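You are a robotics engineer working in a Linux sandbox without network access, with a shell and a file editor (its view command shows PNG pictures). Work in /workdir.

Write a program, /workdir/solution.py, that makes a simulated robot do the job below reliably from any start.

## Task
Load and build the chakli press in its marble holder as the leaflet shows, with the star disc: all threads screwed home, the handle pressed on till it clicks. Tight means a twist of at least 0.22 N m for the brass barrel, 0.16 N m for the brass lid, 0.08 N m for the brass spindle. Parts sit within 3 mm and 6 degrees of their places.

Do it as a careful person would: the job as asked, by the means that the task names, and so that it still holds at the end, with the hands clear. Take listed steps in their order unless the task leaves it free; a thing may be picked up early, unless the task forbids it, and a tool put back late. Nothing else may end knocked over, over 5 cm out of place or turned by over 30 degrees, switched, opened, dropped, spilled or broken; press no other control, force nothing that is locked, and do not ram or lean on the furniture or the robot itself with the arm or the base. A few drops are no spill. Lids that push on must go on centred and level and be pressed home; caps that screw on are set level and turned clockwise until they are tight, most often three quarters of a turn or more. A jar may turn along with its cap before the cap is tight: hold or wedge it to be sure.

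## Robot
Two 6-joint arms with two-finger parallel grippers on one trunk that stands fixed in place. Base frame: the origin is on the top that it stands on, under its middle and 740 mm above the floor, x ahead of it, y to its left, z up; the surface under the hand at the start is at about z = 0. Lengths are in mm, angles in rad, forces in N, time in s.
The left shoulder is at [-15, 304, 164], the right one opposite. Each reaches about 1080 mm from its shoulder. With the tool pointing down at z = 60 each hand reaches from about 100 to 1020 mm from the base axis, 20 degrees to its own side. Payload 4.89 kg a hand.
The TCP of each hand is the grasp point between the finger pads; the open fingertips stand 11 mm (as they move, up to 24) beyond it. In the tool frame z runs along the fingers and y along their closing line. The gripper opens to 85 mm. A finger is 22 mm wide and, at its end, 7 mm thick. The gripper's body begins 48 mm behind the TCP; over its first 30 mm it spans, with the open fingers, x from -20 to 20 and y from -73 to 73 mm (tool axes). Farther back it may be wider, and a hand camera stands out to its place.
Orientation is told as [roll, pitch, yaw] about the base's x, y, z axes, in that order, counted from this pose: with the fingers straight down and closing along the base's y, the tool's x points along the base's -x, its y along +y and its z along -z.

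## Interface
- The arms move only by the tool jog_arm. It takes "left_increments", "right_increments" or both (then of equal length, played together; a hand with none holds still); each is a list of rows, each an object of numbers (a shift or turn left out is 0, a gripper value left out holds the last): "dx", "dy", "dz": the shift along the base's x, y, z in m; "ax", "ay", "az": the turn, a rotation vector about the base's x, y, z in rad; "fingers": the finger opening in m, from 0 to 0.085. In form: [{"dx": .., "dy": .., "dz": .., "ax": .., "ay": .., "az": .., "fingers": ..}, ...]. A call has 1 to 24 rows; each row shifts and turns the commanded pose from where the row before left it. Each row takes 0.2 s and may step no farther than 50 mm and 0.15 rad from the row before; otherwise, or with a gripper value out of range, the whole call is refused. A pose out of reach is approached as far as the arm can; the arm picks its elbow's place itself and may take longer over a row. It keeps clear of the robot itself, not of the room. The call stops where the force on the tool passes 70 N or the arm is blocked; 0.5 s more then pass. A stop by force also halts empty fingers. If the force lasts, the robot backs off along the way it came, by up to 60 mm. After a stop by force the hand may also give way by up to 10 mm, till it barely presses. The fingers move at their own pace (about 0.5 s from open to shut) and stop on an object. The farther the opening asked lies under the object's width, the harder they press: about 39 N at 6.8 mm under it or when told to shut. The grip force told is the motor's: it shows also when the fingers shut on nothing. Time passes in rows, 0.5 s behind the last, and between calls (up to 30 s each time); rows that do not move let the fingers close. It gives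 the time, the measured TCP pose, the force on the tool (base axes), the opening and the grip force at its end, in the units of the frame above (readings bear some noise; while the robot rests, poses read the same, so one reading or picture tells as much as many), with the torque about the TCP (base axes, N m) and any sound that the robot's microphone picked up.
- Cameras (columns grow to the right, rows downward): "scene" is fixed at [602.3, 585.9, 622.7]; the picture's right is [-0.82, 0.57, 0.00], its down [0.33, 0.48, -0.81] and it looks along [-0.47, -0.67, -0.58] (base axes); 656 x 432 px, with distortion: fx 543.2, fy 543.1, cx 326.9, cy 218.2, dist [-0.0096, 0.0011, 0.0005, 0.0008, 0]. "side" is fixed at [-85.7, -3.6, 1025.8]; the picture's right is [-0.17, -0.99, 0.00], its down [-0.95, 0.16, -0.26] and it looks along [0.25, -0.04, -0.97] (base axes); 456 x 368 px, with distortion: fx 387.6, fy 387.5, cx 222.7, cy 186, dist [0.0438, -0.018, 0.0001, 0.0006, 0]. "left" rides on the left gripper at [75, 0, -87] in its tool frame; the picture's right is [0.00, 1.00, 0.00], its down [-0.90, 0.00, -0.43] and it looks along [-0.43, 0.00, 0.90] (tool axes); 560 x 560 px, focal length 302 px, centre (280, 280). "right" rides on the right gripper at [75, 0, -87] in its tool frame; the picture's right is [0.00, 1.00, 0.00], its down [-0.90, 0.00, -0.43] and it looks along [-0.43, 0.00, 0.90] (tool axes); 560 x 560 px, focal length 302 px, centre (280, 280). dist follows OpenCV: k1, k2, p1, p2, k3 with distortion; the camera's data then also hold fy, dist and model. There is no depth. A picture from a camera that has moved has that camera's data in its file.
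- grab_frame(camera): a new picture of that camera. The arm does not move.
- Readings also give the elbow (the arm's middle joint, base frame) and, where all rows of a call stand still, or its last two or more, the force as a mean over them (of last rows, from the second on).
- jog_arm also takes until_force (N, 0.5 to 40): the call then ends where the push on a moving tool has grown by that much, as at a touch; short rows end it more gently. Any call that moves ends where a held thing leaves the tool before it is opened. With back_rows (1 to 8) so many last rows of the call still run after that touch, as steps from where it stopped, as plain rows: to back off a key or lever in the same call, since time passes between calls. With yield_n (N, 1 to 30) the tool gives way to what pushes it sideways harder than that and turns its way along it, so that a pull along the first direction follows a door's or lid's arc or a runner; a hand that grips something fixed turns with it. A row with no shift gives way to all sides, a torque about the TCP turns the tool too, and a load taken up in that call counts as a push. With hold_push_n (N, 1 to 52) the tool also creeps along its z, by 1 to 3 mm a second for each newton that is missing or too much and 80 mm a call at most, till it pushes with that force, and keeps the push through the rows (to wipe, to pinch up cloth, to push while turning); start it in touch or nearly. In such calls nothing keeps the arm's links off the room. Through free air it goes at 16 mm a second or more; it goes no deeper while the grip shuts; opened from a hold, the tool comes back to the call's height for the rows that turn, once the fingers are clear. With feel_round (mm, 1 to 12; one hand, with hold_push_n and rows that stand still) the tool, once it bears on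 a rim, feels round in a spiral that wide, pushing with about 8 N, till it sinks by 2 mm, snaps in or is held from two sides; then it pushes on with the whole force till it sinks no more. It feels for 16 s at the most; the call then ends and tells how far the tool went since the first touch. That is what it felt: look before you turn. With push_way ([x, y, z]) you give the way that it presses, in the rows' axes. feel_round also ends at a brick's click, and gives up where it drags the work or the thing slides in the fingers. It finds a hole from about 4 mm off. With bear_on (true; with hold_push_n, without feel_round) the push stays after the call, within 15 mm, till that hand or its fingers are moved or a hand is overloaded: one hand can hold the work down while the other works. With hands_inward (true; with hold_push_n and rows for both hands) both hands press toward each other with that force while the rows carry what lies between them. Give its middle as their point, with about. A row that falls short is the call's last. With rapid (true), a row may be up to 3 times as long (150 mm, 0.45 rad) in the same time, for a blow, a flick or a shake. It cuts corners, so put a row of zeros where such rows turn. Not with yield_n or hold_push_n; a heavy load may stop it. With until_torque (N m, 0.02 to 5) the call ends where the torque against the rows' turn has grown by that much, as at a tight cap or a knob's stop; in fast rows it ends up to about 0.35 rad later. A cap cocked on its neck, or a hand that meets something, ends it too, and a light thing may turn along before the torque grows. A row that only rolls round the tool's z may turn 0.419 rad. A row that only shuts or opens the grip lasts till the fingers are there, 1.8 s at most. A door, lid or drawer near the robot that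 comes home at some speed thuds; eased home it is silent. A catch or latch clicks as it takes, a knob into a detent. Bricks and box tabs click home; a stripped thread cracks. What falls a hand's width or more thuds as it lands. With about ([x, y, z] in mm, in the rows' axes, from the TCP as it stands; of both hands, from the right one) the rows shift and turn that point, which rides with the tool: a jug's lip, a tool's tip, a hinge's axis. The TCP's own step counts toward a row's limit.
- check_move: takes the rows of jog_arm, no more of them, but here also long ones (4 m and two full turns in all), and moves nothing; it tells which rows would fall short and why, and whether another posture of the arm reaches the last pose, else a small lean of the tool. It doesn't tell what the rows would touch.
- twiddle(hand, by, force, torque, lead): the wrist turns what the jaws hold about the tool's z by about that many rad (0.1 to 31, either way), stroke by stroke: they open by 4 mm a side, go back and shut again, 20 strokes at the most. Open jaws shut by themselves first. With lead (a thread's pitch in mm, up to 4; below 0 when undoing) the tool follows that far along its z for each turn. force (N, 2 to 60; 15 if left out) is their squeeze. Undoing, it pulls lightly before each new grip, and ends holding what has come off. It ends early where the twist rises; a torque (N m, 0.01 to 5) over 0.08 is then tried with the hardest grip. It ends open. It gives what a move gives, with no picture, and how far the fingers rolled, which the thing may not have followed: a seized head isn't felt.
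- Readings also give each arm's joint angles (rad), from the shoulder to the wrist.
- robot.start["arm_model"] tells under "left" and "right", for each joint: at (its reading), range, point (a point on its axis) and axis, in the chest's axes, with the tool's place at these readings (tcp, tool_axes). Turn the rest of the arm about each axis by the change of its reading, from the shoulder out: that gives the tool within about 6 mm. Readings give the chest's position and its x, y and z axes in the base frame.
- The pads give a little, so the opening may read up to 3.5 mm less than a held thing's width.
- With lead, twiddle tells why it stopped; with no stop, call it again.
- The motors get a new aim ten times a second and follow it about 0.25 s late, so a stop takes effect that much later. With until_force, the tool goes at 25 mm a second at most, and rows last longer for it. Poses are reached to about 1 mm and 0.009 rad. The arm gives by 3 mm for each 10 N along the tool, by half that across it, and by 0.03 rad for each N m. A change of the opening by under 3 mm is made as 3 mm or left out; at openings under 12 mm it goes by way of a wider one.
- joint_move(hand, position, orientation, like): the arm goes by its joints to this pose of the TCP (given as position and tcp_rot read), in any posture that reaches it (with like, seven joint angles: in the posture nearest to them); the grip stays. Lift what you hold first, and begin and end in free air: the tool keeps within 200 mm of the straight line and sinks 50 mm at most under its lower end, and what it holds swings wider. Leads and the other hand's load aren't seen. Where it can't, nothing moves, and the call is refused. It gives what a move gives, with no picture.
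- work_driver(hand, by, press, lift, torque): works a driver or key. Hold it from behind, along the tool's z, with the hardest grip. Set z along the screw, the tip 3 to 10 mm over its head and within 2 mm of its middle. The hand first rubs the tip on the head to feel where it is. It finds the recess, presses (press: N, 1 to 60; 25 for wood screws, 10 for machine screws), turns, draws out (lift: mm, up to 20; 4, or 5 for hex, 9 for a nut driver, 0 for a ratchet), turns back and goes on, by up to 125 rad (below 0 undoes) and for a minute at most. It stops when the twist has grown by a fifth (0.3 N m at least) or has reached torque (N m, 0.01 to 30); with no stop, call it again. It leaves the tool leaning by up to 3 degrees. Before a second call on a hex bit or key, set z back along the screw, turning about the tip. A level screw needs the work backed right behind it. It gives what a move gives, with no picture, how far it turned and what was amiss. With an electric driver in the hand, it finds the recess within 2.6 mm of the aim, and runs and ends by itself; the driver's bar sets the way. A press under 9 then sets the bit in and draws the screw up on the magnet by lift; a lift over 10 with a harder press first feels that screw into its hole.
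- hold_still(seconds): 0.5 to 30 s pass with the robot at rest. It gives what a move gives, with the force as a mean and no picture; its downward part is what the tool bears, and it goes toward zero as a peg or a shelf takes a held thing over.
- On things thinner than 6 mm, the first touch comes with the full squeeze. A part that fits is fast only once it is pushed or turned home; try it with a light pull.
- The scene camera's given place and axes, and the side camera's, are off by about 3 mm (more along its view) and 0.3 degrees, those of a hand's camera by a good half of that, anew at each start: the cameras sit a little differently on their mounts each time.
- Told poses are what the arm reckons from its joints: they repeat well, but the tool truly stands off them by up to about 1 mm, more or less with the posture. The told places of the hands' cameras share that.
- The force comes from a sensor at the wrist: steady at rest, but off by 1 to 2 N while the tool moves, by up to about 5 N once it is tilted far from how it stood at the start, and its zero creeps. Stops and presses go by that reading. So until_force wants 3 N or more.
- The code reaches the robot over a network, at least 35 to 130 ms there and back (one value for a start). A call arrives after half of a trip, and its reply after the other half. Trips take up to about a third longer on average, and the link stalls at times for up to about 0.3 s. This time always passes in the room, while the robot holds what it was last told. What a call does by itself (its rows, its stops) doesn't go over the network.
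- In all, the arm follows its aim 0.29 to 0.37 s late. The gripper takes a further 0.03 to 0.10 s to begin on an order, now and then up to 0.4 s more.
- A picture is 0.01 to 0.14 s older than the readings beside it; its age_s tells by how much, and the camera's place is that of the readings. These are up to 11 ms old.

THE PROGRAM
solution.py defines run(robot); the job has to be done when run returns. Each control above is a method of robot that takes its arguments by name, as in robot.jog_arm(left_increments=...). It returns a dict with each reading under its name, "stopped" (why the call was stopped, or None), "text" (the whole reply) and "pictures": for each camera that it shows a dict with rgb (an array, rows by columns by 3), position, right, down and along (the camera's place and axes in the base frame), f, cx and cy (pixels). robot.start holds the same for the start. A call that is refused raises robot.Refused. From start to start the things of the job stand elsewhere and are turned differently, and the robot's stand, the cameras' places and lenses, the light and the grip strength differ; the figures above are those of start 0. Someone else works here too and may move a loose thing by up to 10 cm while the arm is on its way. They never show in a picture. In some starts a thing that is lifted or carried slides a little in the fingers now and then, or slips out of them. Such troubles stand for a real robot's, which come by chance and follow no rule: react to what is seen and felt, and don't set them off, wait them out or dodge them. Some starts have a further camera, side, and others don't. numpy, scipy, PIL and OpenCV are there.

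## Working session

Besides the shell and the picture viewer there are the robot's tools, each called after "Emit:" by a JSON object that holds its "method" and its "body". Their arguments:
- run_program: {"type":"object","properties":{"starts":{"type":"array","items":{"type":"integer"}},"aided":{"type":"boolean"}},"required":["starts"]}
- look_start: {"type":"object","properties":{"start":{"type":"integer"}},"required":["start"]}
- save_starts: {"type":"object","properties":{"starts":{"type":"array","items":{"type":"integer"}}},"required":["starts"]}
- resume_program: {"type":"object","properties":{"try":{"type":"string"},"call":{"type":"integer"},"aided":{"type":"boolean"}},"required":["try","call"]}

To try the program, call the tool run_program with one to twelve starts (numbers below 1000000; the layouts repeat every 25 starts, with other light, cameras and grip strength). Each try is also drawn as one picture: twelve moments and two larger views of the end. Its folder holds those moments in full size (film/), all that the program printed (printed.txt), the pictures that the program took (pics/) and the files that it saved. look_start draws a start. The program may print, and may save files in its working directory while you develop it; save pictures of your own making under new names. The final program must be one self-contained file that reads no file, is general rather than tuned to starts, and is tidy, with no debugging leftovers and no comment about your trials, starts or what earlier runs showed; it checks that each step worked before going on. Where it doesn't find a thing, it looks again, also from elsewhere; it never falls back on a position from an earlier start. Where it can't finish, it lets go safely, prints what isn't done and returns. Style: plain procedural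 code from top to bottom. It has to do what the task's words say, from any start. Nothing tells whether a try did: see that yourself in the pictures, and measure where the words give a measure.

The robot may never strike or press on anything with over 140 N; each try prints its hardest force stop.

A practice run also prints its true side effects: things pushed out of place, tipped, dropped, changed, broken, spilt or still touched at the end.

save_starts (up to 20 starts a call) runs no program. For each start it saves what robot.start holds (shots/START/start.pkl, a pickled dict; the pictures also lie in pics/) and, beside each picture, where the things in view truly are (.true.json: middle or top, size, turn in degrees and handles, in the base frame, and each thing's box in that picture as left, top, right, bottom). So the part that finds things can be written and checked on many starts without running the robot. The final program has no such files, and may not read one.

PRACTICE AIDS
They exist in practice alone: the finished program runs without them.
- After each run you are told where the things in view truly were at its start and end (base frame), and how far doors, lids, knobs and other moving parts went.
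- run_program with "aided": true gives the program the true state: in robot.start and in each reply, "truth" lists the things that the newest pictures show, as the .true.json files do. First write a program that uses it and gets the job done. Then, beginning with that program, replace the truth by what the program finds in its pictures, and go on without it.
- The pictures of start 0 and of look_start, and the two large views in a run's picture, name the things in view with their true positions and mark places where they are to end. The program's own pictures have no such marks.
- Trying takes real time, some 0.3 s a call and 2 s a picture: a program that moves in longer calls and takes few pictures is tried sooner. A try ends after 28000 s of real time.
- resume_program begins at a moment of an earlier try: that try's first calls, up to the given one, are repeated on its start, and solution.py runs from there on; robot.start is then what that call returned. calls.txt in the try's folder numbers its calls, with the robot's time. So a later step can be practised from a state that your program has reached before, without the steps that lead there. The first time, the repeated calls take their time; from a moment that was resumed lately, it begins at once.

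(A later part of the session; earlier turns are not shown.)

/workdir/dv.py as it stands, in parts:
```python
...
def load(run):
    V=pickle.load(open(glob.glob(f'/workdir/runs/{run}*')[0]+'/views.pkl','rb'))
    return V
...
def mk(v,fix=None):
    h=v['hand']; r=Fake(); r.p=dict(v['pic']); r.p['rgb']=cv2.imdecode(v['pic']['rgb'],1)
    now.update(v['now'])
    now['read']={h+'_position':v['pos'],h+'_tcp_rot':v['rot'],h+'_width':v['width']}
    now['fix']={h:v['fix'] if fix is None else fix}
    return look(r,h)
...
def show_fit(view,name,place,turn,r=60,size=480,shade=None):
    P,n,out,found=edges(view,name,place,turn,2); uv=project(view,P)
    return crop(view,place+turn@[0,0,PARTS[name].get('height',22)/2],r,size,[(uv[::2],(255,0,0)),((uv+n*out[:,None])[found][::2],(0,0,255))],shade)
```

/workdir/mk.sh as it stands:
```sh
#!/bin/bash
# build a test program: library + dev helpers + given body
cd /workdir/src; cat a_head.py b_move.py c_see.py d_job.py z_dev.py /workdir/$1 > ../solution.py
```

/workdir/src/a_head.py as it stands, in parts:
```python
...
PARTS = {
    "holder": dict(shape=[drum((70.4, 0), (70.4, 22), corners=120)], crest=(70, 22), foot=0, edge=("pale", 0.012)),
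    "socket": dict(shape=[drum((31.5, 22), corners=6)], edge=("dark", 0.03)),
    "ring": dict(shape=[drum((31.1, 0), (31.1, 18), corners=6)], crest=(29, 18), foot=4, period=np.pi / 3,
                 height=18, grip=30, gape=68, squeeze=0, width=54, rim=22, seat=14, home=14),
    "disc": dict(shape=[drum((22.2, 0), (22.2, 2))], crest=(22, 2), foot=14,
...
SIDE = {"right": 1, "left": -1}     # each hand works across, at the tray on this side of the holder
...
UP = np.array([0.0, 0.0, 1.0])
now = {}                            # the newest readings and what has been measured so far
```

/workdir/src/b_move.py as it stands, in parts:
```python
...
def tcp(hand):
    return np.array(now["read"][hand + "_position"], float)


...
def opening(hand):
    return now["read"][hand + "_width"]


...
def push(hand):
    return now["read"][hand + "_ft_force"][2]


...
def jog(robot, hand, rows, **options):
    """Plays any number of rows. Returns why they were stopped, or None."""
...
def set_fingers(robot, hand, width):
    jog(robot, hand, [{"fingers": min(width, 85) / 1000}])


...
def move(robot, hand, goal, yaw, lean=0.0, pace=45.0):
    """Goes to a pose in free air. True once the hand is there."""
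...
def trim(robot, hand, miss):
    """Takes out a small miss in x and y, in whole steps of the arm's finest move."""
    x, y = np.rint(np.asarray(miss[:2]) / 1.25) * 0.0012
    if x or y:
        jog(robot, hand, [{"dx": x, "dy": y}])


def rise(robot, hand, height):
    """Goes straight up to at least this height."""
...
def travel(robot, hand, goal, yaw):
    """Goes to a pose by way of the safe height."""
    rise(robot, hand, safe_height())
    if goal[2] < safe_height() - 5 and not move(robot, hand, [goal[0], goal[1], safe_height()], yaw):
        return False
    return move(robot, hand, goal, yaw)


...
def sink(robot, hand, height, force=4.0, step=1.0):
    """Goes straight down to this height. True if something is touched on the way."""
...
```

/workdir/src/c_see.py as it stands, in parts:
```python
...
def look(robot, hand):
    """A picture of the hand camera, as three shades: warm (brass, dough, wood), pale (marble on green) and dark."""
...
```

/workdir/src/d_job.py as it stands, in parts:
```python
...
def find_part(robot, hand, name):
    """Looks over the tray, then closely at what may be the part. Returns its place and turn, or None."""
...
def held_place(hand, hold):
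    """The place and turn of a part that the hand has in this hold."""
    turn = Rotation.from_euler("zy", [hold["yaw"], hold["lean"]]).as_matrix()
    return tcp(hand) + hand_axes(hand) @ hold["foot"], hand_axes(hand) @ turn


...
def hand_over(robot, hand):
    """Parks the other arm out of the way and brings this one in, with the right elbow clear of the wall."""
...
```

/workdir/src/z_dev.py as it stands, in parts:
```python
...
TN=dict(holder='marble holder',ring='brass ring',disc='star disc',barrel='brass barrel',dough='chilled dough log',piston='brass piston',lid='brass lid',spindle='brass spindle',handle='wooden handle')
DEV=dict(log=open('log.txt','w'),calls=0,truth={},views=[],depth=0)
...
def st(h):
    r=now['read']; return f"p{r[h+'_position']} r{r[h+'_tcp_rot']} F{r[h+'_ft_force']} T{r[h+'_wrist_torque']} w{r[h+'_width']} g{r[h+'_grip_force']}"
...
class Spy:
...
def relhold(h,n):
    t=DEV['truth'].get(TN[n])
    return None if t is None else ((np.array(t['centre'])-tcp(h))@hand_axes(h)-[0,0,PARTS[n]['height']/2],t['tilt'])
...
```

```bash
cd /workdir && echo "-- 14"; awk '/===== lid/,/set_in/' runs/024_start14/log.txt | cut -c1-220; echo "-- 11"; awk '/===== handle/,/take/' runs/024_start11/log.txt | cut -c1-220; sed -n 362,378p runs/024_start11/calls.txt | tr '\n' ';'
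```

```text
-- 14
[215] ===== lid t 324.1
[219]  sightings lid [(0.99, [160.2, -273.3], -0.0), (0.99, [160.2, -273.3], -0.0)] TRUE ([161.0, -273.0, 16.0], -87.0, 0, [4.0, 28.0])
[220]  check: left hand would fall short: row 1, 2 (row 1: the arm would meet the other arm; short by 14.0 mm and 0.0 rad; no clear posture reaches the last pose from here; i
[224]  sightings lid [(1.0, [160.2, -272.4], 0.0)] TRUE ([161.0, -273.0, 16.0], -87.0, 0, [4.0, 28.0])
[232]  sink False to 27.0 p[160.1, -272.0, 26.6] r[-0.003, 0.003, -1.571] F[0.2, -0.1, 0.6] T[0.01, 0.03, -0.02] w67.2 g0.1
[234]  seen_hold lid [-0.83  2.13 -0.33] TRUE (array([  0.8 ,  -0.12, -22.8 ]), 0)
[234] take lid (array([  0.2,   0. , -22.8]), 1.571) p[160.1, -272.2, 26.8] r[0.002, 0.0, -1.571] F[-0.2, 0.2, 3.1] T[0.01, -0.06, -0.01] w52.8 g37.3 TRUE (array([  0.8 ,  -0.12, -22.8 ]), 0)
[235] jog 6 {'dz': 0.02} p[159.9, -271.8, 135.2] r[0.005, 0.002, -1.571] F[-0.2, 0.2, 0.3] T[0.0, -0.01, -0.03] w0.0 g29.5  the held thing left the tool; the commanded pose is now the measured  
[239] sightings holder [(1.0, [177.5, 9.7], 0.0)] TRUE ([178.0, 9.0, 11.0], -89.0, 0, [0.0, 22.0])
[239] follow_slide False foot [  0.2   0.  -22.8] lean -0.000 p[177.3, -65.3, 147.2] r[-0.004, 0.0, -1.573] F[-0.4, -0.3, 0.3] T[0.04, -0.06, -0.03] w0.0 g29.9
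[243]  sightings lid [(1.0, [156.0, -272.2], 0.0), (1.0, [156.0, -272.2], 0.0)] TRUE ([157.0, -272.0, 16.0], -85.0, 0, [4.0, 28.0])
[244]  check: left hand would fall short: row 1, 2 (row 1: the arm would meet the other arm; short by 17.0 mm and 0.0 rad; no clear posture reaches the last pose from here)
[248]  sightings lid [(1.0, [156.1, -271.5], -0.0)] TRUE ([157.0, -272.0, 16.0], -85.0, 0, [4.0, 28.0])
[254]  sink False to 27.0 p[156.3, -271.5, 27.0] r[0.0, 0.0, -1.571] F[-0.3, -0.2, 0.4] T[0.02, -0.04, -0.01] w67.6 g0.1
[256]  seen_hold lid [-0.81  2.27 -0.61] TRUE (array([  0.63,  -0.33, -23.2 ]), 0)
[256] take lid (array([  0.14,  -0.  , -23.2 ]), 1.571) p[156.3, -271.4, 27.2] r[0.003, 0.003, -1.571] F[-0.2, -0.3, 0.3] T[0.06, -0.05, -0.01] w52.8 g37.5 TRUE (array([  0.63,  -0.33, -23.2 ]), 0)
[260] sightings holder [(1.0, [177.3, 9.5], 0.0)] TRUE ([178.0, 9.0, 11.0], -89.0, 0, [0.0, 22.0])
[260]  seen_hold lid [-0.76  2.2  -0.21] TRUE (array([  0.65,  -0.22, -23.7 ]), 0)
[260] follow_slide True foot [  0.14  -0.   -23.2 ] lean 0.003 p[178.2, -65.3, 147.7] r[0.002, -0.004, -1.571] F[-0.4, -0.5, -1.3] T[0.08, -0.04, -0.03] w52.4 g36.2
[260] aim (array([177.43,   9.76]), -1.5707963267948966) holder [177.31   9.53  -0.  ] socket 31.8
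[261] bring_foot True miss [-0.48 -0.59 -0.6 ]
[264]  bring_foot True miss [-0.14 -0.86  0.2 ]
[265]   jog 11 {'dz': -0.001} p[177.6, 9.5, 123.5] r[0.005, -0.002, -1.571] F[1.4, 0.7, -0.1] T[0.05, 0.0, -0.01] w52.4 g35.9  the force on the tool changed by as much as was asked; the commanded  
[265]  sink True to 120.7 p[177.6, 9.5, 123.5] r[0.005, -0.002, -1.571] F[1.4, 0.7, -0.1] T[0.05, 0.0, -0.01] w52.4 g35.9
[265] set_in True foot [177.72   9.32 100.3 ]
-- 11
[360] ===== handle t 582.6
[364]  sightings handle [(0.95, [103.0, -211.0], 85.8), (0.95, [103.0, -211.0], 85.8), (0.95, [103.0, -211.0], 85.8)] TRUE ([105.0, -211.0, 13.0], -94.0, 0, [4.0, 22.0])
[368]  sightings handle [(0.95, [103.8, -211.0], 85.7), (0.95, [103.8, -211.0], 85.7)] TRUE ([105.0, -211.0, 13.0], -94.0, 0, [4.0, 22.0])
[372]   !!MOVED wooden handle [105.0, -211.0, 13.0] -94.0 -> [193.0, -199.0, 13.0] -90.0 0 [4.0, 22.0]
[378]  sightings handle [(0.98, [192.4, -199.3], 90.2), (0.98, [192.4, -199.3], 90.2), (0.98, [192.4, -199.3], 90.2)] TRUE ([193.0, -199.0, 13.0], -90.0, 0, [4.0, 22.0])
[382]  sightings handle [(0.96, [192.1, -199.3], 90.2), (0.96, [192.1, -199.3], 90.2), (0.96, [192.1, -199.3], 90.2)] TRUE ([193.0, -199.0, 13.0], -90.0, 0, [4.0, 22.0])
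[388]  sink False to 32.0 p[192.4, -199.3, 31.9] r[0.0, 0.004, -1.566] F[-0.4, -0.4, 0.4] T[0.06, -0.05, 0.01] w38.1 g0.0
[390]  seen_hold handle [-2.21  6.2   4.86] TRUE (array([ -0.24,  -0.3 , -27.9 ]), 0)
[390] take handle (array([  0.1,  -0. , -27.9]), 3.148) p[192.3, -199.3, 31.9] r[0.0, 0.003, -1.574] F[-0.2, -0.5, 0.3] T[0.06, -0.02, 0.01] w22.1 g36.5 TRUE (array([ -0.24,  -0.3 , -27.9 ]), 0)
362 583.8 s check_move;363 586.6 s jog_arm;364 586.6 s grab_frame;365 587.1 s check_move;366 588.5 s jog_arm;367 590.0 s jog_arm;368 590.1 s grab_frame;369 590.6 s check_move;370 592.4 s jog_arm;371 593.7 s jog_arm;372 595.9 s jog_arm;373 595.9 s grab_frame;374 598.5 s jog_arm;375 599.5 s jog_arm;376 599.5 s check_move;377 600.9 s jog_arm;378 600.9 s grab_frame;
```

```bash
cd /workdir && cat > tb.py <<'E'

def run(robot):
    robot=Spy(robot); now.update(read=robot.start,fix={'left':np.zeros(6)},top=186,holder=np.array([138,4.8,0]),carry=None)
    h='left'
    print(st(h)); print(robot.start['text'][:900])
E
./mk.sh tb.py; grep -h "take dough" runs/02[24]_start*/log.txt | sed 's/.*F\[/F[/' | cut -c1-110; grep -h "take ring (" runs/02[24]_start*/log.txt | sed 's/.*\(g[0-9.]*\) TRUE.*/\1/' | tr '\n' ' '
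```

```text
F[0.1, -0.4, 2.9] T[0.05, -0.03, 0.0] w32.8 g4.4 TRUE (array([  0.63,  -0.39, -64.3 ]), 0)
F[0.1, -0.3, 1.7] T[-0.01, 0.0, 0.02] w32.8 g4.5 TRUE (array([  1.9 ,   0.14, -64.8 ]), 0)
F[0.5, -0.9, 3.0] T[0.06, 0.03, 0.01] w32.9 g4.2 TRUE (array([ -1.  ,   0.25, -64.7 ]), 0)
F[0.6, -0.1, 2.3] T[0.0, 0.01, -0.01] w32.8 g3.9 TRUE (array([  0.98,   0.  , -64.7 ]), 0)
F[-1.0, 0.1, 2.2] T[-0.02, -0.1, -0.01] w32.8 g4.4 TRUE (array([ -1.17,  -0.4 , -64.3 ]), 0)
F[0.4, -0.5, 1.5] T[0.02, 0.06, 0.0] w32.8 g3.9 TRUE (array([ -1.29,   0.26, -64.9 ]), 0)
F[-0.1, 0.2, 2.8] T[-0.04, 0.01, 0.0] w32.8 g3.4 TRUE (array([ -0.13,  -0.2 , -64.6 ]), 0)
F[-0.2, -0.5, 2.9] T[0.01, 0.01, -0.02] w32.8 g4.0 TRUE (array([  0.97,   0.4 , -64.4 ]), 0)
F[0.7, -0.4, 1.3] T[-0.01, 0.11, -0.01] w32.5 g3.6 TRUE (array([  2.05,  -0.4 , -64.29]), 0)
F[-0.6, 0.3, 0.7] T[-0.08, -0.11, 0.0] w31.9 g2.0 TRUE (array([  0.6 ,  -0.33, -63.6 ]), 0)
g33.2 g34.8 g38.7 g32.6 g37.0 g39.6 g28.7 g37.9 g39.0 g40.0 g29.0 g32.0 
```

Emit:
{"method": "resume_program", "body": {"try": "024_start9", "call": 190, "aided": true}}

```text
start 9: the program ran to its end; ended at 322 s after 0 calls; force stops 0; side effects: press dough broken; press dough is still touched; picture: runs/025_start9/film.png
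truly, at the start (base frame, mm): marble holder middle [136.0, 11.0, 11.0], turned -92.0 degrees; brass ring middle [187.0, 266.0, 13.0], turned -89.0 degrees; star disc middle [78.0, 223.0, 15.0], turned -89.0 degrees; chilled dough log middle [197.0, -171.0, 32.0], turned -91.0 degrees; brass piston middle [120.0, -169.0, 16.0], turned -91.0 degrees; brass barrel middle [188.0, 179.0, 47.0], turned -89.0 degrees; brass lid middle [115.0, -259.0, 16.0], turned -91.0 degrees; brass spindle middle [195.0, -264.0, 45.0], turned -91.0 degrees; wooden handle middle [41.0, -215.0, 13.0], turned -91.0 degrees; press leaflet middle [400.0, 6.0, 133.0], turned -92.0 degrees; spindle tray middle [121.0, -217.0, 13.0], turned -91.0 degrees
truly, at the end (base frame, mm): marble holder middle [138.0, 10.0, 11.0], turned -93.0 degrees; brass ring middle [138.0, 10.0, 23.0], turned -95.0 degrees; star disc middle [139.0, 10.0, 18.0], turned -95.0 degrees; chilled dough log middle [197.0, -171.0, 32.0], turned -92.0 degrees; brass piston middle [120.0, -169.0, 16.0], turned -91.0 degrees; brass barrel middle [138.0, 10.0, 61.0], turned -101.0 degrees; brass lid middle [115.0, -259.0, 16.0], turned -91.0 degrees; brass spindle middle [195.0, -264.0, 45.0], turned -91.0 degrees; wooden handle middle [41.0, -215.0, 13.0], turned -91.0 degrees; spindle tray middle [121.0, -217.0, 13.0], turned -91.0 degrees; press leaflet middle [400.0, 6.0, 133.0], turned -92.0 degrees; ribbon disc middle [54.0, 168.0, 15.0], turned -89.0 degrees; disc tray middle [125.0, 224.0, 7.0], turned -89.0 degrees
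p[197.2, -170.5, 67.8] r[-0.002, 0.0, -1.567] F[-0.6, 0.3, 0.7] T[-0.08, -0.11, 0.0] w31.9 g1.4
clock: 321.7
left_position: [197.2, -170.5, 67.8]
left_tcp_rot: [-0.002, 0.0, -1.567]
left_ft_force: [-0.6, 0.3, 0.7]
left_mean force: [-0.89, 0.06, 1.63]
left_wrist_torque: [-0.08, -0.11, 0.0]
left_width: 31.9
left_grip_force: 1.4
left_joint angles: [1.119, 0.44, 0.0, 1.787, 2.225, 1.569, -0.449]
left_elbow: [132.9, 254.0, 549.1]
right_position: [79.5, -136.7, 659.9]
right_tcp_rot: [0.007, 0.005, 1.007]
right_ft_force: [0.0, -0.5, -0.1]
right_mean force: [0.26, -0.38, -0.15]
right_wrist_torque: [0.06, 0.02, 0.0]
right_width: 36.5
right_grip_force: 0.1
right_joint angles: [1.004, -0.178, 0.0, 0.794, 0.609, 1.564, -0.003]
right_elbow: [14.1, -480.1, 582.0]
left joints allow a turn about the tool's z of: [2.618, -3.491]
chest position: [0.1, 0.2, 164.0]
chest axes: [[1.0, 0.0, 0.0], [0.0, 1.0, 0.0], [0.0, 0.0, 1.0]]
head pan, tilt: [0.035, 1.22]
stopped in row 1 (left hand): the held thing
```

```bash
cd /workdir && cat > tb.py <<'E'

def run(robot):
    robot=Spy(robot); now.update(read=robot.start,fix={'left':np.zeros(6)},top=186,holder=np.array([138,4.8,0]),carry=None)
    h='left'
    def c(*ws):
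        out=[]
        for w in ws:
            set_fingers(robot,h,w); a=(opening(h),now['read']['left_grip_force'],push(h),bool(now['read']['stopped']))
            jog(robot,h,[{}]*3); out.append((w,a,opening(h),now['read']['left_grip_force']))
        print(out[1:])
    c(42,39,36,33)
    c(42,37.5,34.5)
    c(42,38,35,32)
    c(42,37,34,31)
    c(42,39,36,33)
    c(42,39,36,33,30)
    c(42,39,36,33)
    c(42,38,35,32,29)
    c(42,39,36,33)
    c(42,37,34,31,28)
    c(42,39,36,33)
    c(42,39,36,33,30,27)
    c(42,39,36,33)
    c(56)
E
./mk.sh tb.py
```

```text
(no output)
```

Emit:
{"method": "resume_program", "body": {"try": "024_start9", "call": 189, "aided": true}}

```text
start 9: the program ran to its end; ended at 473 s after 114 calls; force stops 0; side effects: press dough broken; picture: runs/026_start9/film.png
truly, at the start (base frame, mm): marble holder middle [136.0, 11.0, 11.0], turned -92.0 degrees; brass ring middle [187.0, 266.0, 13.0], turned -89.0 degrees; star disc middle [78.0, 223.0, 15.0], turned -89.0 degrees; chilled dough log middle [197.0, -171.0, 32.0], turned -91.0 degrees; brass piston middle [120.0, -169.0, 16.0], turned -91.0 degrees; brass barrel middle [188.0, 179.0, 47.0], turned -89.0 degrees; brass lid middle [115.0, -259.0, 16.0], turned -91.0 degrees; brass spindle middle [195.0, -264.0, 45.0], turned -91.0 degrees; wooden handle middle [41.0, -215.0, 13.0], turned -91.0 degrees; press leaflet middle [400.0, 6.0, 133.0], turned -92.0 degrees; spindle tray middle [121.0, -217.0, 13.0], turned -91.0 degrees
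truly, at the end (base frame, mm): marble holder middle [138.0, 10.0, 11.0], turned -93.0 degrees; brass ring middle [138.0, 10.0, 23.0], turned -95.0 degrees; star disc middle [139.0, 10.0, 18.0], turned -95.0 degrees; chilled dough log middle [197.0, -171.0, 32.0], turned -92.0 degrees; brass piston middle [120.0, -169.0, 16.0], turned -91.0 degrees; brass barrel middle [138.0, 10.0, 61.0], turned -101.0 degrees; brass lid middle [115.0, -259.0, 16.0], turned -91.0 degrees; brass spindle middle [195.0, -264.0, 45.0], turned -91.0 degrees; wooden handle middle [41.0, -215.0, 13.0], turned -91.0 degrees; spindle tray middle [121.0, -217.0, 13.0], turned -91.0 degrees; press leaflet middle [400.0, 6.0, 133.0], turned -92.0 degrees; ribbon disc middle [54.0, 168.0, 15.0], turned -89.0 degrees; disc tray middle [125.0, 224.0, 7.0], turned -89.0 degrees
[(39, (39.1, 0.0, 0.3, False), 39.1, 0.1), (36, (35.1, 1.3, 0.8, False), 35.1, 1.9), (33, (33.9, 0.4, -0.4, True), 33.9, 0.5)]
[(37.5, (38.0, 0.0, -0.3, False), 38.0, 0.2), (34.5, (35.1, 0.0, 0.2, False), 35.1, 0.9)]
[(38, (38.0, 0.0, -0.2, False), 38.0, 0.0), (35, (35.1, 0.9, -0.1, False), 35.1, 0.2), (32, (32.8, 2.9, 0.1, True), 32.8, 1.5)]
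[(37, (37.7, 0.1, 0.0, False), 37.7, 0.1), (34, (32.8, 1.5, 0.4, False), 32.8, 1.4), (31, (33.1, 0.0, 0.0, True), 30.7, 1.8)]
[(39, (38.9, 0.1, -0.1, False), 38.9, 0.0), (36, (35.7, 0.2, -0.1, False), 35.7, 0.1), (33, (33.1, 0.4, 0.1, False), 33.1, 0.5)]
[(39, (38.9, 0.1, 0.0, False), 38.9, 0.0), (36, (36.0, 0.0, 0.1, False), 36.0, 0.0), (33, (33.1, 0.3, 0.4, False), 33.1, 0.2), (30, (31.9, 0.1, -0.2, True), 30.7, 1.5)]
[(39, (38.9, 0.1, 0.0, False), 38.9, 0.0), (36, (35.7, 0.0, -0.4, False), 35.7, 0.1), (33, (32.8, 0.0, 0.0, False), 32.8, 0.1)]
[(38, (38.0, 0.0, -0.2, False), 38.0, 0.0), (35, (34.8, 0.1, 0.0, False), 34.8, 0.0), (32, (31.9, 0.6, 0.0, False), 31.9, 0.5), (29, (28.4, 3.5, 0.7, False), 28.4, 2.9)]
[(39, (39.1, 0.0, 0.0, False), 39.1, 0.0), (36, (36.0, 0.1, -0.2, False), 36.0, 0.1), (33, (33.1, 0.0, -0.7, False), 33.1, 0.1)]
[(37, (37.1, 0.0, -0.2, False), 37.1, 0.1), (34, (33.9, 0.0, -0.5, False), 33.9, 0.1), (31, (29.9, 1.0, 0.6, False), 29.9, 1.8), (28, (28.4, 3.1, 0.2, False), 28.4, 3.7)]
[(39, (39.1, 0.1, -0.2, False), 39.1, 0.1), (36, (36.0, 0.0, 0.1, False), 36.0, 0.0), (33, (33.1, 0.1, -0.4, False), 33.1, 0.1)]
[(39, (39.1, 0.0, -0.1, False), 39.1, 0.0), (36, (36.0, 0.0, -0.2, False), 36.0, 0.0), (33, (33.1, 0.0, -0.1, False), 33.1, 0.1), (30, (31.3, 1.1, -0.1, True), 30.7, 1.4), (27, (26.4, 6.8, 0.9, False), 26.4, 6.7)]
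[(39, (39.1, 0.0, -0.3, False), 39.1, 0.1), (36, (36.0, 0.1, -0.1, False), 36.0, 0.1), (33, (33.1, 0.1, -0.2, False), 33.1, 0.1)]
[]
```

```bash
cd /workdir && cat > tb.py <<'E'

def run(robot):
    robot=Spy(robot); now.update(read=robot.start,fix={'left':np.zeros(6)},top=186,holder=np.array([138,4.8,0]),carry=None)
    h='left'; ims=[]
    def pic():
        v=look(robot,h); ims.append(np.asarray(v['picture']['rgb'])[230:470,160:400]); t=DEV['truth'][TN['dough']]; print('   ',{k:t[k] for k in t if k not in('name','box')})
    def c(*ws):
        out=[]
        for w in ws:
            set_fingers(robot,h,w); a=(opening(h),now['read']['left_grip_force'],push(h),bool(now['read']['stopped']))
            jog(robot,h,[{}]*3); out.append((w,a,opening(h),now['read']['left_grip_force']))
        print(out)
    pic()
    c(42,36); pic()
    c(42,36)
    c(42,35)
    c(42,34)
    c(42,36)
    c(42,33); pic()
    c(42,36)
    c(42,32)
    c(42,36)
    c(42,31); pic()
    c(42,36)
    c(56); pic()
    cv2.imwrite('dough.png',cv2.resize(np.hstack(ims)[...,::-1],None,fx=1.4,fy=1.4))
E
./mk.sh tb.py
```

```text
(no output)
```

Emit:
{"method": "resume_program", "body": {"try": "024_start9", "call": 189, "aided": true}}

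```text
start 9: the program ran to its end; ended at 379 s after 51 calls; force stops 0; side effects: press dough broken; picture: runs/027_start9/film.png
truly, at the start (base frame, mm): marble holder middle [136.0, 11.0, 11.0], turned -92.0 degrees; brass ring middle [187.0, 266.0, 13.0], turned -89.0 degrees; star disc middle [78.0, 223.0, 15.0], turned -89.0 degrees; chilled dough log middle [197.0, -171.0, 32.0], turned -91.0 degrees; brass piston middle [120.0, -169.0, 16.0], turned -91.0 degrees; brass barrel middle [188.0, 179.0, 47.0], turned -89.0 degrees; brass lid middle [115.0, -259.0, 16.0], turned -91.0 degrees; brass spindle middle [195.0, -264.0, 45.0], turned -91.0 degrees; wooden handle middle [41.0, -215.0, 13.0], turned -91.0 degrees; press leaflet middle [400.0, 6.0, 133.0], turned -92.0 degrees; spindle tray middle [121.0, -217.0, 13.0], turned -91.0 degrees
truly, at the end (base frame, mm): marble holder middle [138.0, 10.0, 11.0], turned -93.0 degrees; brass ring middle [138.0, 10.0, 23.0], turned -95.0 degrees; star disc middle [139.0, 10.0, 18.0], turned -95.0 degrees; chilled dough log middle [197.0, -171.0, 32.0], turned -92.0 degrees; brass piston middle [120.0, -169.0, 16.0], turned -91.0 degrees; brass barrel middle [138.0, 10.0, 61.0], turned -101.0 degrees; brass lid middle [115.0, -259.0, 16.0], turned -91.0 degrees; brass spindle middle [195.0, -264.0, 45.0], turned -91.0 degrees; wooden handle middle [41.0, -215.0, 13.0], turned -91.0 degrees; spindle tray middle [121.0, -217.0, 13.0], turned -91.0 degrees; press leaflet middle [400.0, 6.0, 133.0], turned -92.0 degrees; ribbon disc middle [54.0, 168.0, 15.0], turned -89.0 degrees; disc tray middle [125.0, 224.0, 7.0], turned -89.0 degrees
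    {'centre': [197.0, -171.0, 32.0], 'size': [39.0, 39.0, 56.0], 'yaw': -91.0, 'tilt': 0, 'foot_top_z': [4.0, 60.0]}
[(42, (42.3, 0.1, 0.1, False), 42.3, 0.0), (36, (35.1, 1.5, 0.6, False), 35.1, 1.9)]
    {'centre': [197.0, -171.0, 32.0], 'size': [39.0, 39.0, 56.0], 'yaw': -91.0, 'tilt': 0, 'foot_top_z': [4.0, 60.0]}
[(42, (42.0, 0.0, 0.0, False), 42.0, 0.0), (36, (35.1, 2.0, 0.5, False), 35.1, 1.6)]
[(42, (42.0, 0.1, 0.1, False), 42.0, 0.1), (35, (34.8, 1.9, 1.1, False), 34.8, 1.4)]
[(42, (42.3, 0.1, 0.5, False), 42.3, 0.1), (34, (33.1, 3.9, 3.3, False), 33.1, 4.0)]
[(42, (41.5, 0.0, 0.3, False), 41.5, 0.1), (36, (36.5, 1.0, 0.9, False), 36.5, 1.1)]
[(42, (42.0, 0.0, -0.1, False), 42.0, 0.0), (33, (33.9, 1.0, -0.5, True), 33.9, 1.3)]
    {'centre': [198.0, -171.0, 32.0], 'size': [39.0, 39.0, 56.0], 'yaw': -92.0, 'tilt': 0, 'foot_top_z': [4.0, 60.0]}
[(42, (41.5, 0.1, 0.2, False), 41.5, 0.0), (36, (35.7, 0.2, 0.1, False), 35.7, 0.1)]
[(42, (41.5, 0.0, -0.3, False), 41.5, 0.1), (32, (32.5, 2.0, 1.6, False), 32.5, 1.8)]
[(42, (42.3, 0.1, -0.3, False), 42.3, 0.0), (36, (36.5, 0.1, 0.2, False), 36.5, 0.2)]
[(42, (42.3, 0.1, -0.2, False), 42.3, 0.2), (31, (31.6, 1.2, 0.6, True), 31.9, 1.0)]
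    {'centre': [197.0, -171.0, 32.0], 'size': [39.0, 39.0, 56.0], 'yaw': -92.0, 'tilt': 0, 'foot_top_z': [4.0, 60.0]}
[(42, (41.5, 0.2, 0.6, False), 41.5, 0.1), (36, (35.7, 0.1, 0.1, False), 35.7, 0.1)]
[(56, (55.7, 0.0, 0.4, False), 55.7, 0.1)]
    {'centre': [197.0, -171.0, 32.0], 'size': [39.0, 39.0, 56.0], 'yaw': -92.0, 'tilt': 0, 'foot_top_z': [4.0, 60.0]}
```

View /workdir/runs/027_start9/dough.png

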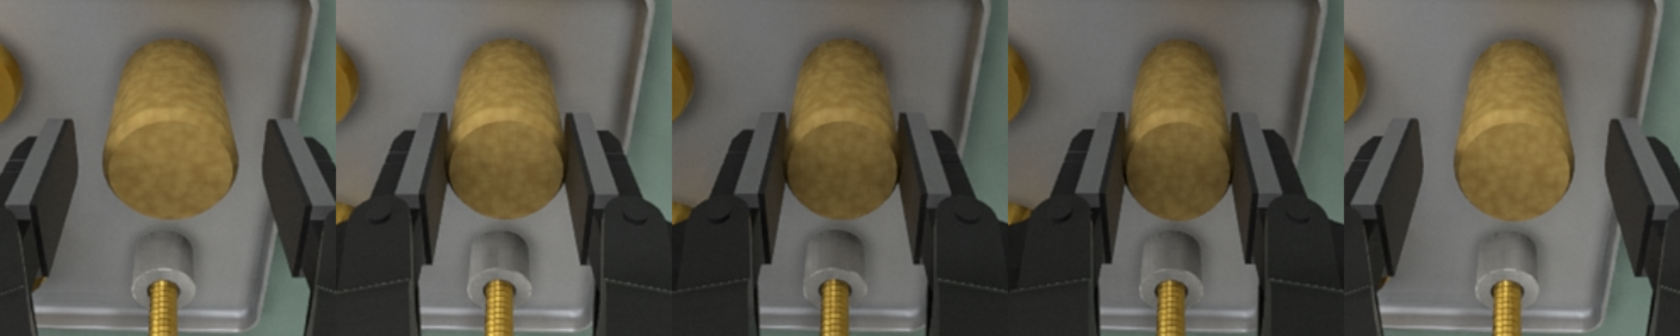

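```bash
cd /workdir && cat > tb.py <<'E'

def run(robot):
    robot=Spy(robot); now.update(read=robot.start, fix={hand: np.zeros(6) for hand in SIDE}, holder=np.array([175.0, 0.0, 0.0]),top=22, carry=None)
    h='left'
    hand_over(robot,'right'); hand_over(robot,h)
    set_fingers(robot,h,56)
    place,_=find_part(robot,h,'dough')
    travel(robot,h,place+90*UP,-1.571); trim(robot,h,place-tcp(h)); sink(robot,h,68,force=6,step=3)
    def c(w,lift=False):
        set_fingers(robot,h,45); set_fingers(robot,h,w); s=bool(now['read']['stopped']); a=now['read']['left_grip_force']
        jog(robot,h,[{}]*2); t=f"{w}:{opening(h):.1f}/{a:.1f}/{now['read']['left_grip_force']:.1f}{'!' if s else ''}"
        if lift:
            s=jog(robot,h,[{'dz':0.004},{'dz':0.008},{},{'dx':0.01},{'dx':-0.01},{},{}]); look(robot,h); t+=f" sag{relhold(h,'dough')[0][2]+64:.0f} g{now['read']['left_grip_force']:.1f}{'!' if s else ''}"
            move(robot,h,place+72*UP,-1.571); sink(robot,h,68,force=3)
        return t
    print(' '.join(c(w,True) for w in (36.5,36,35.5,35)))
    print(' '.join(c(w) for w in (36,35.5,35,35,34.5,34.5,34,34,36,33.5,33.5,33,33,32.5,32,31.5,36)))
    set_fingers(robot,h,56); rise(robot,h,150)
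E
./mk.sh tb.py
```

```text
(no output)
```

Emit:
{"method": "run_program", "body": {"starts": [9,13,5,2], "aided": true}}

```text
start 9: the program ran to its end; ended at 147 s after 107 calls; force stops 0; side effects: press dough broken; picture: runs/028_start9/film.png
truly, at the start (base frame, mm): marble holder middle [136.0, 11.0, 11.0], turned -92.0 degrees; brass ring middle [187.0, 266.0, 13.0], turned -89.0 degrees; star disc middle [78.0, 223.0, 15.0], turned -89.0 degrees; chilled dough log middle [197.0, -171.0, 32.0], turned -91.0 degrees; brass piston middle [120.0, -169.0, 16.0], turned -91.0 degrees; brass barrel middle [188.0, 179.0, 47.0], turned -89.0 degrees; brass lid middle [115.0, -259.0, 16.0], turned -91.0 degrees; brass spindle middle [195.0, -264.0, 45.0], turned -91.0 degrees; wooden handle middle [41.0, -215.0, 13.0], turned -91.0 degrees; press leaflet middle [400.0, 6.0, 133.0], turned -92.0 degrees; spindle tray middle [121.0, -217.0, 13.0], turned -91.0 degrees
truly, at the end (base frame, mm): marble holder middle [136.0, 11.0, 11.0], turned -92.0 degrees; brass ring middle [187.0, 266.0, 13.0], turned -89.0 degrees; star disc middle [78.0, 223.0, 15.0], turned -89.0 degrees; chilled dough log middle [198.0, -170.0, 32.0], turned -92.0 degrees; brass piston middle [120.0, -169.0, 16.0], turned -91.0 degrees; brass barrel middle [188.0, 179.0, 47.0], turned -89.0 degrees; brass lid middle [115.0, -259.0, 16.0], turned -91.0 degrees; brass spindle middle [195.0, -264.0, 45.0], turned -91.0 degrees; wooden handle middle [41.0, -215.0, 13.0], turned -91.0 degrees; spindle tray middle [121.0, -217.0, 13.0], turned -91.0 degrees; press leaflet middle [400.0, 6.0, 133.0], turned -92.0 degrees; ribbon disc middle [54.0, 168.0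, 15.0], turned -89.0 degrees; disc tray middle [125.0, 224.0, 7.0], turned -89.0 degrees
36.5:36.8/0.9/0.3 sag0 g1.1 36:35.7/1.8/2.0 sag-0 g0.9 35.5:36.0/1.4/1.8 sag0 g1.3 35:35.7/1.5/2.0 sag-1 g1.7
36:35.7/1.5/2.0 35.5:35.1/0.9/2.2 35:34.5/2.2/1.9 35:35.7/0.5/0.9! 34.5:34.5/1.1/1.6 34.5:34.8/1.7/0.9 34:34.5/0.3/0.7! 34:33.1/1.7/1.3 36:36.5/0.3/0.7 33.5:33.6/1.2/1.1 33.5:32.5/2.2/1.9 33:31.9/0.1/1.4! 33:33.1/1.4/1.5 32.5:32.8/1.5/1.0 32:32.5/0.9/1.6 31.5:31.9/1.6/2.3 36:36.0/0.0/0.1

start 13: the program ran to its end; ended at 156 s after 109 calls; force stops 0; side effects: none; picture: runs/028_start13/film.png
truly, at the start (base frame, mm): marble holder middle [143.0, 15.0, 11.0], turned -103.0 degrees; brass ring middle [183.0, 269.0, 13.0], turned -92.0 degrees; star disc middle [72.0, 231.0, 15.0], turned -92.0 degrees; chilled dough log middle [197.0, -171.0, 32.0], turned -84.0 degrees; brass piston middle [120.0, -178.0, 16.0], turned -84.0 degrees; brass barrel middle [180.0, 182.0, 47.0], turned -92.0 degrees; brass lid middle [126.0, -268.0, 16.0], turned -84.0 degrees; brass spindle middle [206.0, -263.0, 45.0], turned -84.0 degrees; wooden handle middle [47.0, -233.0, 13.0], turned -84.0 degrees; press leaflet middle [430.0, -25.0, 133.0], turned -91.0 degrees; spindle tray middle [127.0, -226.0, 13.0], turned -84.0 degrees
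truly, at the end (base frame, mm): marble holder middle [143.0, 15.0, 11.0], turned -103.0 degrees; brass ring middle [183.0, 269.0, 13.0], turned -92.0 degrees; star disc middle [72.0, 231.0, 15.0], turned -92.0 degrees; chilled dough log middle [198.0, -170.0, 32.0], turned -80.0 degrees; brass piston middle [120.0, -178.0, 16.0], turned -84.0 degrees; brass barrel middle [180.0, 182.0, 47.0], turned -92.0 degrees; brass lid middle [126.0, -268.0, 16.0], turned -84.0 degrees; brass spindle middle [206.0, -263.0, 45.0], turned -84.0 degrees; wooden handle middle [47.0, -233.0, 13.0], turned -84.0 degrees; spindle tray middle [127.0, -226.0, 13.0], turned -84.0 degrees; press leaflet middle [430.0, -25.0, 133.0], turned -91.0 degrees; ribbon disc middle [45.0, 177.0, 15.0], turned -92.0 degrees; disc tray middle [119.0, 229.0, 7.0], turned -92.0 degrees
36.5:36.8/0.7/1.1 sag0 g0.6 36:35.1/1.3/1.7 sag-0 g1.4 35.5:36.0/1.3/1.9 sag1 g1.8 35:35.1/1.5/1.9 sag-0 g1.1
36:36.8/0.9/0.8 35.5:36.0/1.3/1.5 35:35.7/1.8/1.2 35:36.0/0.8/0.9! 34.5:34.8/2.1/1.4! 34.5:34.8/0.9/1.7! 34:34.5/1.4/1.1 34:34.8/1.7/0.7! 36:36.8/0.4/0.8 33.5:33.9/1.4/1.6 33.5:34.5/0.9/1.2! 33:33.9/1.4/1.8 33:33.6/1.8/1.5 32.5:33.1/2.1/1.8 32:33.1/1.9/2.0 31.5:32.8/2.0/2.3 36:36.5/0.3/0.3

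start 5: the program ran to its end; ended at 142 s after 106 calls; force stops 0; side effects: press dough broken; picture: runs/028_start5/film.png
truly, at the start (base frame, mm): marble holder middle [174.0, -14.0, 11.0], turned -111.0 degrees; brass ring middle [235.0, 267.0, 13.0], turned -86.0 degrees; star disc middle [130.0, 217.0, 15.0], turned -86.0 degrees; chilled dough log middle [238.0, -172.0, 32.0], turned -85.0 degrees; brass piston middle [161.0, -178.0, 16.0], turned -85.0 degrees; brass barrel middle [242.0, 180.0, 47.0], turned -86.0 degrees; brass lid middle [165.0, -268.0, 16.0], turned -85.0 degrees; brass spindle middle [245.0, -265.0, 45.0], turned -85.0 degrees; wooden handle middle [87.0, -232.0, 13.0], turned -85.0 degrees; press leaflet middle [480.0, -27.0, 133.0], turned -95.0 degrees
truly, at the end (base frame, mm): marble holder middle [174.0, -14.0, 11.0], turned -111.0 degrees; brass ring middle [235.0, 267.0, 13.0], turned -86.0 degrees; star disc middle [130.0, 217.0, 15.0], turned -86.0 degrees; chilled dough log middle [236.0, -172.0, 32.0], turned -79.0 degrees; brass piston middle [161.0, -178.0, 16.0], turned -85.0 degrees; brass barrel middle [242.0, 180.0, 47.0], turned -86.0 degrees; brass lid middle [165.0, -268.0, 16.0], turned -85.0 degrees; brass spindle middle [245.0, -265.0, 45.0], turned -85.0 degrees; wooden handle middle [87.0, -232.0, 13.0], turned -85.0 degrees; spindle tray middle [167.0, -226.0, 13.0], turned -85.0 degrees; press leaflet middle [480.0, -27.0, 133.0], turned -95.0 degrees; ribbon disc middle [109.0, 160.0, 15.0], turned -86.0 degrees; disc tray middle [176.0, 220.0, 7.0], turned -86.0 degrees
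36.5:36.4/0.9/0.8 sag1 g1.0 36:35.3/2.2/1.8 sag1 g1.0 35.5:35.3/1.2/1.6 sag0 g1.3 35:34.6/2.0/1.7 sag-1 g2.5
36:35.6/1.7/1.3 35.5:35.6/1.1/1.4 35:35.3/1.3/1.5 35:34.9/1.9/2.5 34.5:34.6/2.7/2.4 34.5:34.9/2.6/1.5 34:34.6/1.9/2.1 34:32.8/3.5/3.9 36:36.0/0.8/1.0 33.5:32.0/4.3/4.3 33.5:33.1/3.0/3.2 33:32.4/4.6/4.0 33:32.4/4.2/3.8 32.5:30.2/0.0/2.9! 32:31.3/2.0/2.0 31.5:31.3/2.5/1.6 36:36.0/0.0/0.0

start 2: the program ran to its end; ended at 139 s after 106 calls; force stops 0; side effects: none; picture: runs/028_start2/film.png
truly, at the start (base frame, mm): marble holder middle [173.0, 17.0, 11.0], turned -101.0 degrees; brass ring middle [223.0, 288.0, 13.0], turned -97.0 degrees; star disc middle [110.0, 260.0, 15.0], turned -97.0 degrees; chilled dough log middle [264.0, -184.0, 32.0], turned -92.0 degrees; brass piston middle [187.0, -181.0, 16.0], turned -92.0 degrees; brass barrel middle [212.0, 202.0, 47.0], turned -97.0 degrees; brass lid middle [181.0, -271.0, 16.0], turned -92.0 degrees; brass spindle middle [261.0, -277.0, 45.0], turned -92.0 degrees; wooden handle middle [108.0, -226.0, 13.0], turned -92.0 degrees; press leaflet middle [442.0, -11.0, 133.0], turned -90.0 degrees; spindle tray middle [187.0, -229.0, 13.0], turned -92.0 degrees
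truly, at the end (base frame, mm): marble holder middle [173.0, 17.0, 11.0], turned -101.0 degrees; brass ring middle [223.0, 288.0, 13.0], turned -97.0 degrees; star disc middle [110.0, 260.0, 15.0], turned -97.0 degrees; chilled dough log middle [264.0, -184.0, 32.0], turned -94.0 degrees; brass piston middle [187.0, -181.0, 16.0], turned -92.0 degrees; brass barrel middle [212.0, 202.0, 47.0], turned -97.0 degrees; brass lid middle [181.0, -271.0, 16.0], turned -92.0 degrees; brass spindle middle [261.0, -277.0, 45.0], turned -92.0 degrees; wooden handle middle [108.0, -226.0, 13.0], turned -92.0 degrees; spindle tray middle [187.0, -229.0, 13.0], turned -92.0 degrees; press leaflet middle [442.0, -11.0, 133.0], turned -90.0 degrees
36.5:36.8/0.6/0.5 sag0 g0.7 36:35.5/1.4/0.8 sag0 g1.6 35.5:36.0/1.5/1.4 sag-1 g1.2 35:35.5/1.4/1.5 sag1 g1.0
36:35.5/1.3/2.1 35.5:36.0/1.5/1.8 35:35.2/1.5/1.5 35:34.5/1.8/2.3 34.5:34.8/2.1/2.1 34.5:34.0/3.1/2.2 34:34.8/1.8/1.7 34:34.8/0.1/0.8! 36:36.0/0.2/0.7 33.5:32.8/1.6/1.1 33.5:32.8/2.1/1.8 33:32.8/1.7/2.5 33:33.2/1.9/1.5 32.5:32.8/1.5/2.2 32:32.5/2.2/2.1 31.5:32.0/2.2/2.8 36:36.0/0.1/0.1
```

```bash
cd /workdir && cat dv.py; cat > t5.py <<'E'
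import glob,re
for d in sorted(glob.glob('runs/02[24]_start*')):
    out=[]
    for l in open(d+'/log.txt'):
        m=re.search(r'seen_hold (\w+) .*TRUE \(array\(\[(.*)\]\), (\d+)',l)
        if m:
            v=[float(x) for x in m.group(2).split(',')]
            if out and out[-1][0]==m.group(1): out[-1][1].append((v,m.group(3)))
            else: out.append((m.group(1),[(v,m.group(3))]))
    print(d[5:],' '.join(n[:3]+':'+','.join(f"{b[0][2]-a[0][0][2]:.1f}"+('' if b[1]=='0' else f'/{b[1]}d') for b in a[1:]) for n,a in out))
E
python3 t5.py
```

```text
import pickle,glob,sys
import numpy as np,cv2,mont
exec(open('/workdir/src/a_head.py').read()+open('/workdir/src/b_move.py').read()+open('/workdir/src/c_see.py').read()+open('/workdir/src/d_job.py').read())
np.set_printoptions(precision=2,suppress=True,linewidth=220)
TN=dict(holder='marble holder',ring='brass ring',disc='star disc',barrel='brass barrel',dough='chilled dough log',piston='brass piston',lid='brass lid',spindle='brass spindle',handle='wooden handle')
def load(run):
    V=pickle.load(open(glob.glob(f'/workdir/runs/{run}*')[0]+'/views.pkl','rb'))
    return V
class Fake:
    def grab_frame(s,camera): return {'pictures':{camera:s.p}}
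def mk(v,fix=None):
    h=v['hand']; r=Fake(); r.p=dict(v['pic']); r.p['rgb']=cv2.imdecode(v['pic']['rgb'],1)
    now.update(v['now'])
    now['read']={h+'_position':v['pos'],h+'_tcp_rot':v['rot'],h+'_width':v['width']}
    now['fix']={h:v['fix'] if fix is None else fix}
    return look(r,h)
def true_pose(v,n):
    t=v['truth'][TN[n]]; return np.r_[t['centre'][:2],t['foot_top_z'][0]],about_z(np.radians(t['yaw']))
def crop(view,center,r=60,size=480,marks=(),shade=None):
    c=project(view,np.asarray(center,float)); k=size/(2*r)
    M=np.array([[k,0,size/2-k*c[0]],[0,k,size/2-k*c[1]]])
    im=np.ascontiguousarray(view['picture']['rgb'][:,:,::-1]) if shade is None else cv2.cvtColor(np.clip(view[shade]*300+50,0,255).astype('u1'),cv2.COLOR_GRAY2BGR)
    im=cv2.warpAffine(im,M,(size,size),flags=cv2.INTER_CUBIC)
    for pts,col in marks:
        for p in pts: cv2.circle(im,tuple(np.rint((M@np.r_[p,1])*16).astype(int)),16,col,-1,cv2.LINE_AA,4)
    return im
def show_fit(view,name,place,turn,r=60,size=480,shade=None):
    P,n,out,found=edges(view,name,place,turn,2); uv=project(view,P)
    return crop(view,place+turn@[0,0,PARTS[name].get('height',22)/2],r,size,[(uv[::2],(255,0,0)),((uv+n*out[:,None])[found][::2],(0,0,255))],shade)
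022_start1 rin:0.5/1d dis:0.7 bar:-0.4 dou:-0.2 pis:-0.4 lid:0.0 spi:0.2/1d han:0.5
022_start2 rin:0.0 dis:0.2/1d bar:-1.0 dou:0.1/1d pis:0.4/1d lid:-0.3/1d spi:-0.2 han:0.3/1d
022_start3 rin:-0.7 dis:-0.2 bar:-1.1 dou:0.5/1d pis:-0.4 lid:-0.3 spi:0.2 han:-0.1
022_start4 rin:-0.2 dis:0.1/1d bar:-1.4 dou:0.1/1d pis:0.0/1d lid:-0.7 spi:0.0/1d han:0.2/1d
024_start11 rin:-0.1 dis:0.2/2d bar:-0.1/1d dou:-0.4 pis:0.0 lid:0.4 spi:0.1 han:0.6
024_start12 rin:-0.3 dis:-0.1 bar:-0.9 dou:0.6 pis:0.4 lid:0.9 spi:0.5
024_start13 rin:-0.4 dis:0.0/1d bar:-0.5/1d dou:0.3 pis:-0.4 lid:0.3 spi:-0.3 han:0.3
024_start14 rin:-0.3 dis:1.2/2d bar:-1.0 dou:0.1 pis:0.3 lid:-0.4,-0.9 spi:0.3 han:0.4
024_start5 rin:0.6
024_start7 rin:0.2 dis:0.4/1d bar:-0.7 dou:-0.1/1d pis:-0.1 lid:-0.1 spi:0.1 han:0.6/1d
024_start8 rin:-4.1,-3.0,-3.1,-3.0
024_start9 rin:0.0/1d,0.6/3d,0.5/4d dis:0.3/1d bar:0.1 dou:0.0 pis:0.4 lid:0.4/1d spi:-0.5 han:0.5/1d
```

```bash
cd /workdir && cat > t6.py <<'E'
from dv import *
import re
def holds_of(run):
    H={}
    for l in open(glob.glob(f'runs/{run}*')[0]+'/log.txt'):
        m=re.match(r'\[(\d+)\] take (\w+) \(array\(\[(.*?)\]\), (.*?)\)',l)
        if m: H[int(m.group(1))]=(m.group(2),dict(foot=np.array([float(x) for x in m.group(3).split(',')]),yaw=float(m.group(4)),lean=0.0))
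    return H
def held_views(run):
    H=holds_of(run); out=[]
    for v in load(run):
        ks=[k for k in H if k<=v['call']]
        if ks and H[max(ks)][0]==v['part'] and abs(v['width']-PARTS[v['part']]['width'])<3 and (v['call']==max(ks) or v['now']['carry']):
            out.append((v,H[max(ks)][1],v['call']==max(ks)))
    return out
if __name__=='__main__':
    ims=[];seen=set()
    for v,hold,first in held_views(sys.argv[1]):
        if not first and v['part'] not in seen:
            seen.add(v['part']); view=mk(v); place,turn=held_place(v['hand'],hold)
            ims.append(show_fit(view,v['part'],place,turn,r=100 if v['part']!='handle' else 150,size=440))
    cv2.imwrite('v/a.png',np.vstack([np.hstack(ims[:4]),np.hstack(ims[4:8])]))
E
python3 t6.py 024_start13
```

```text
(no output)
```

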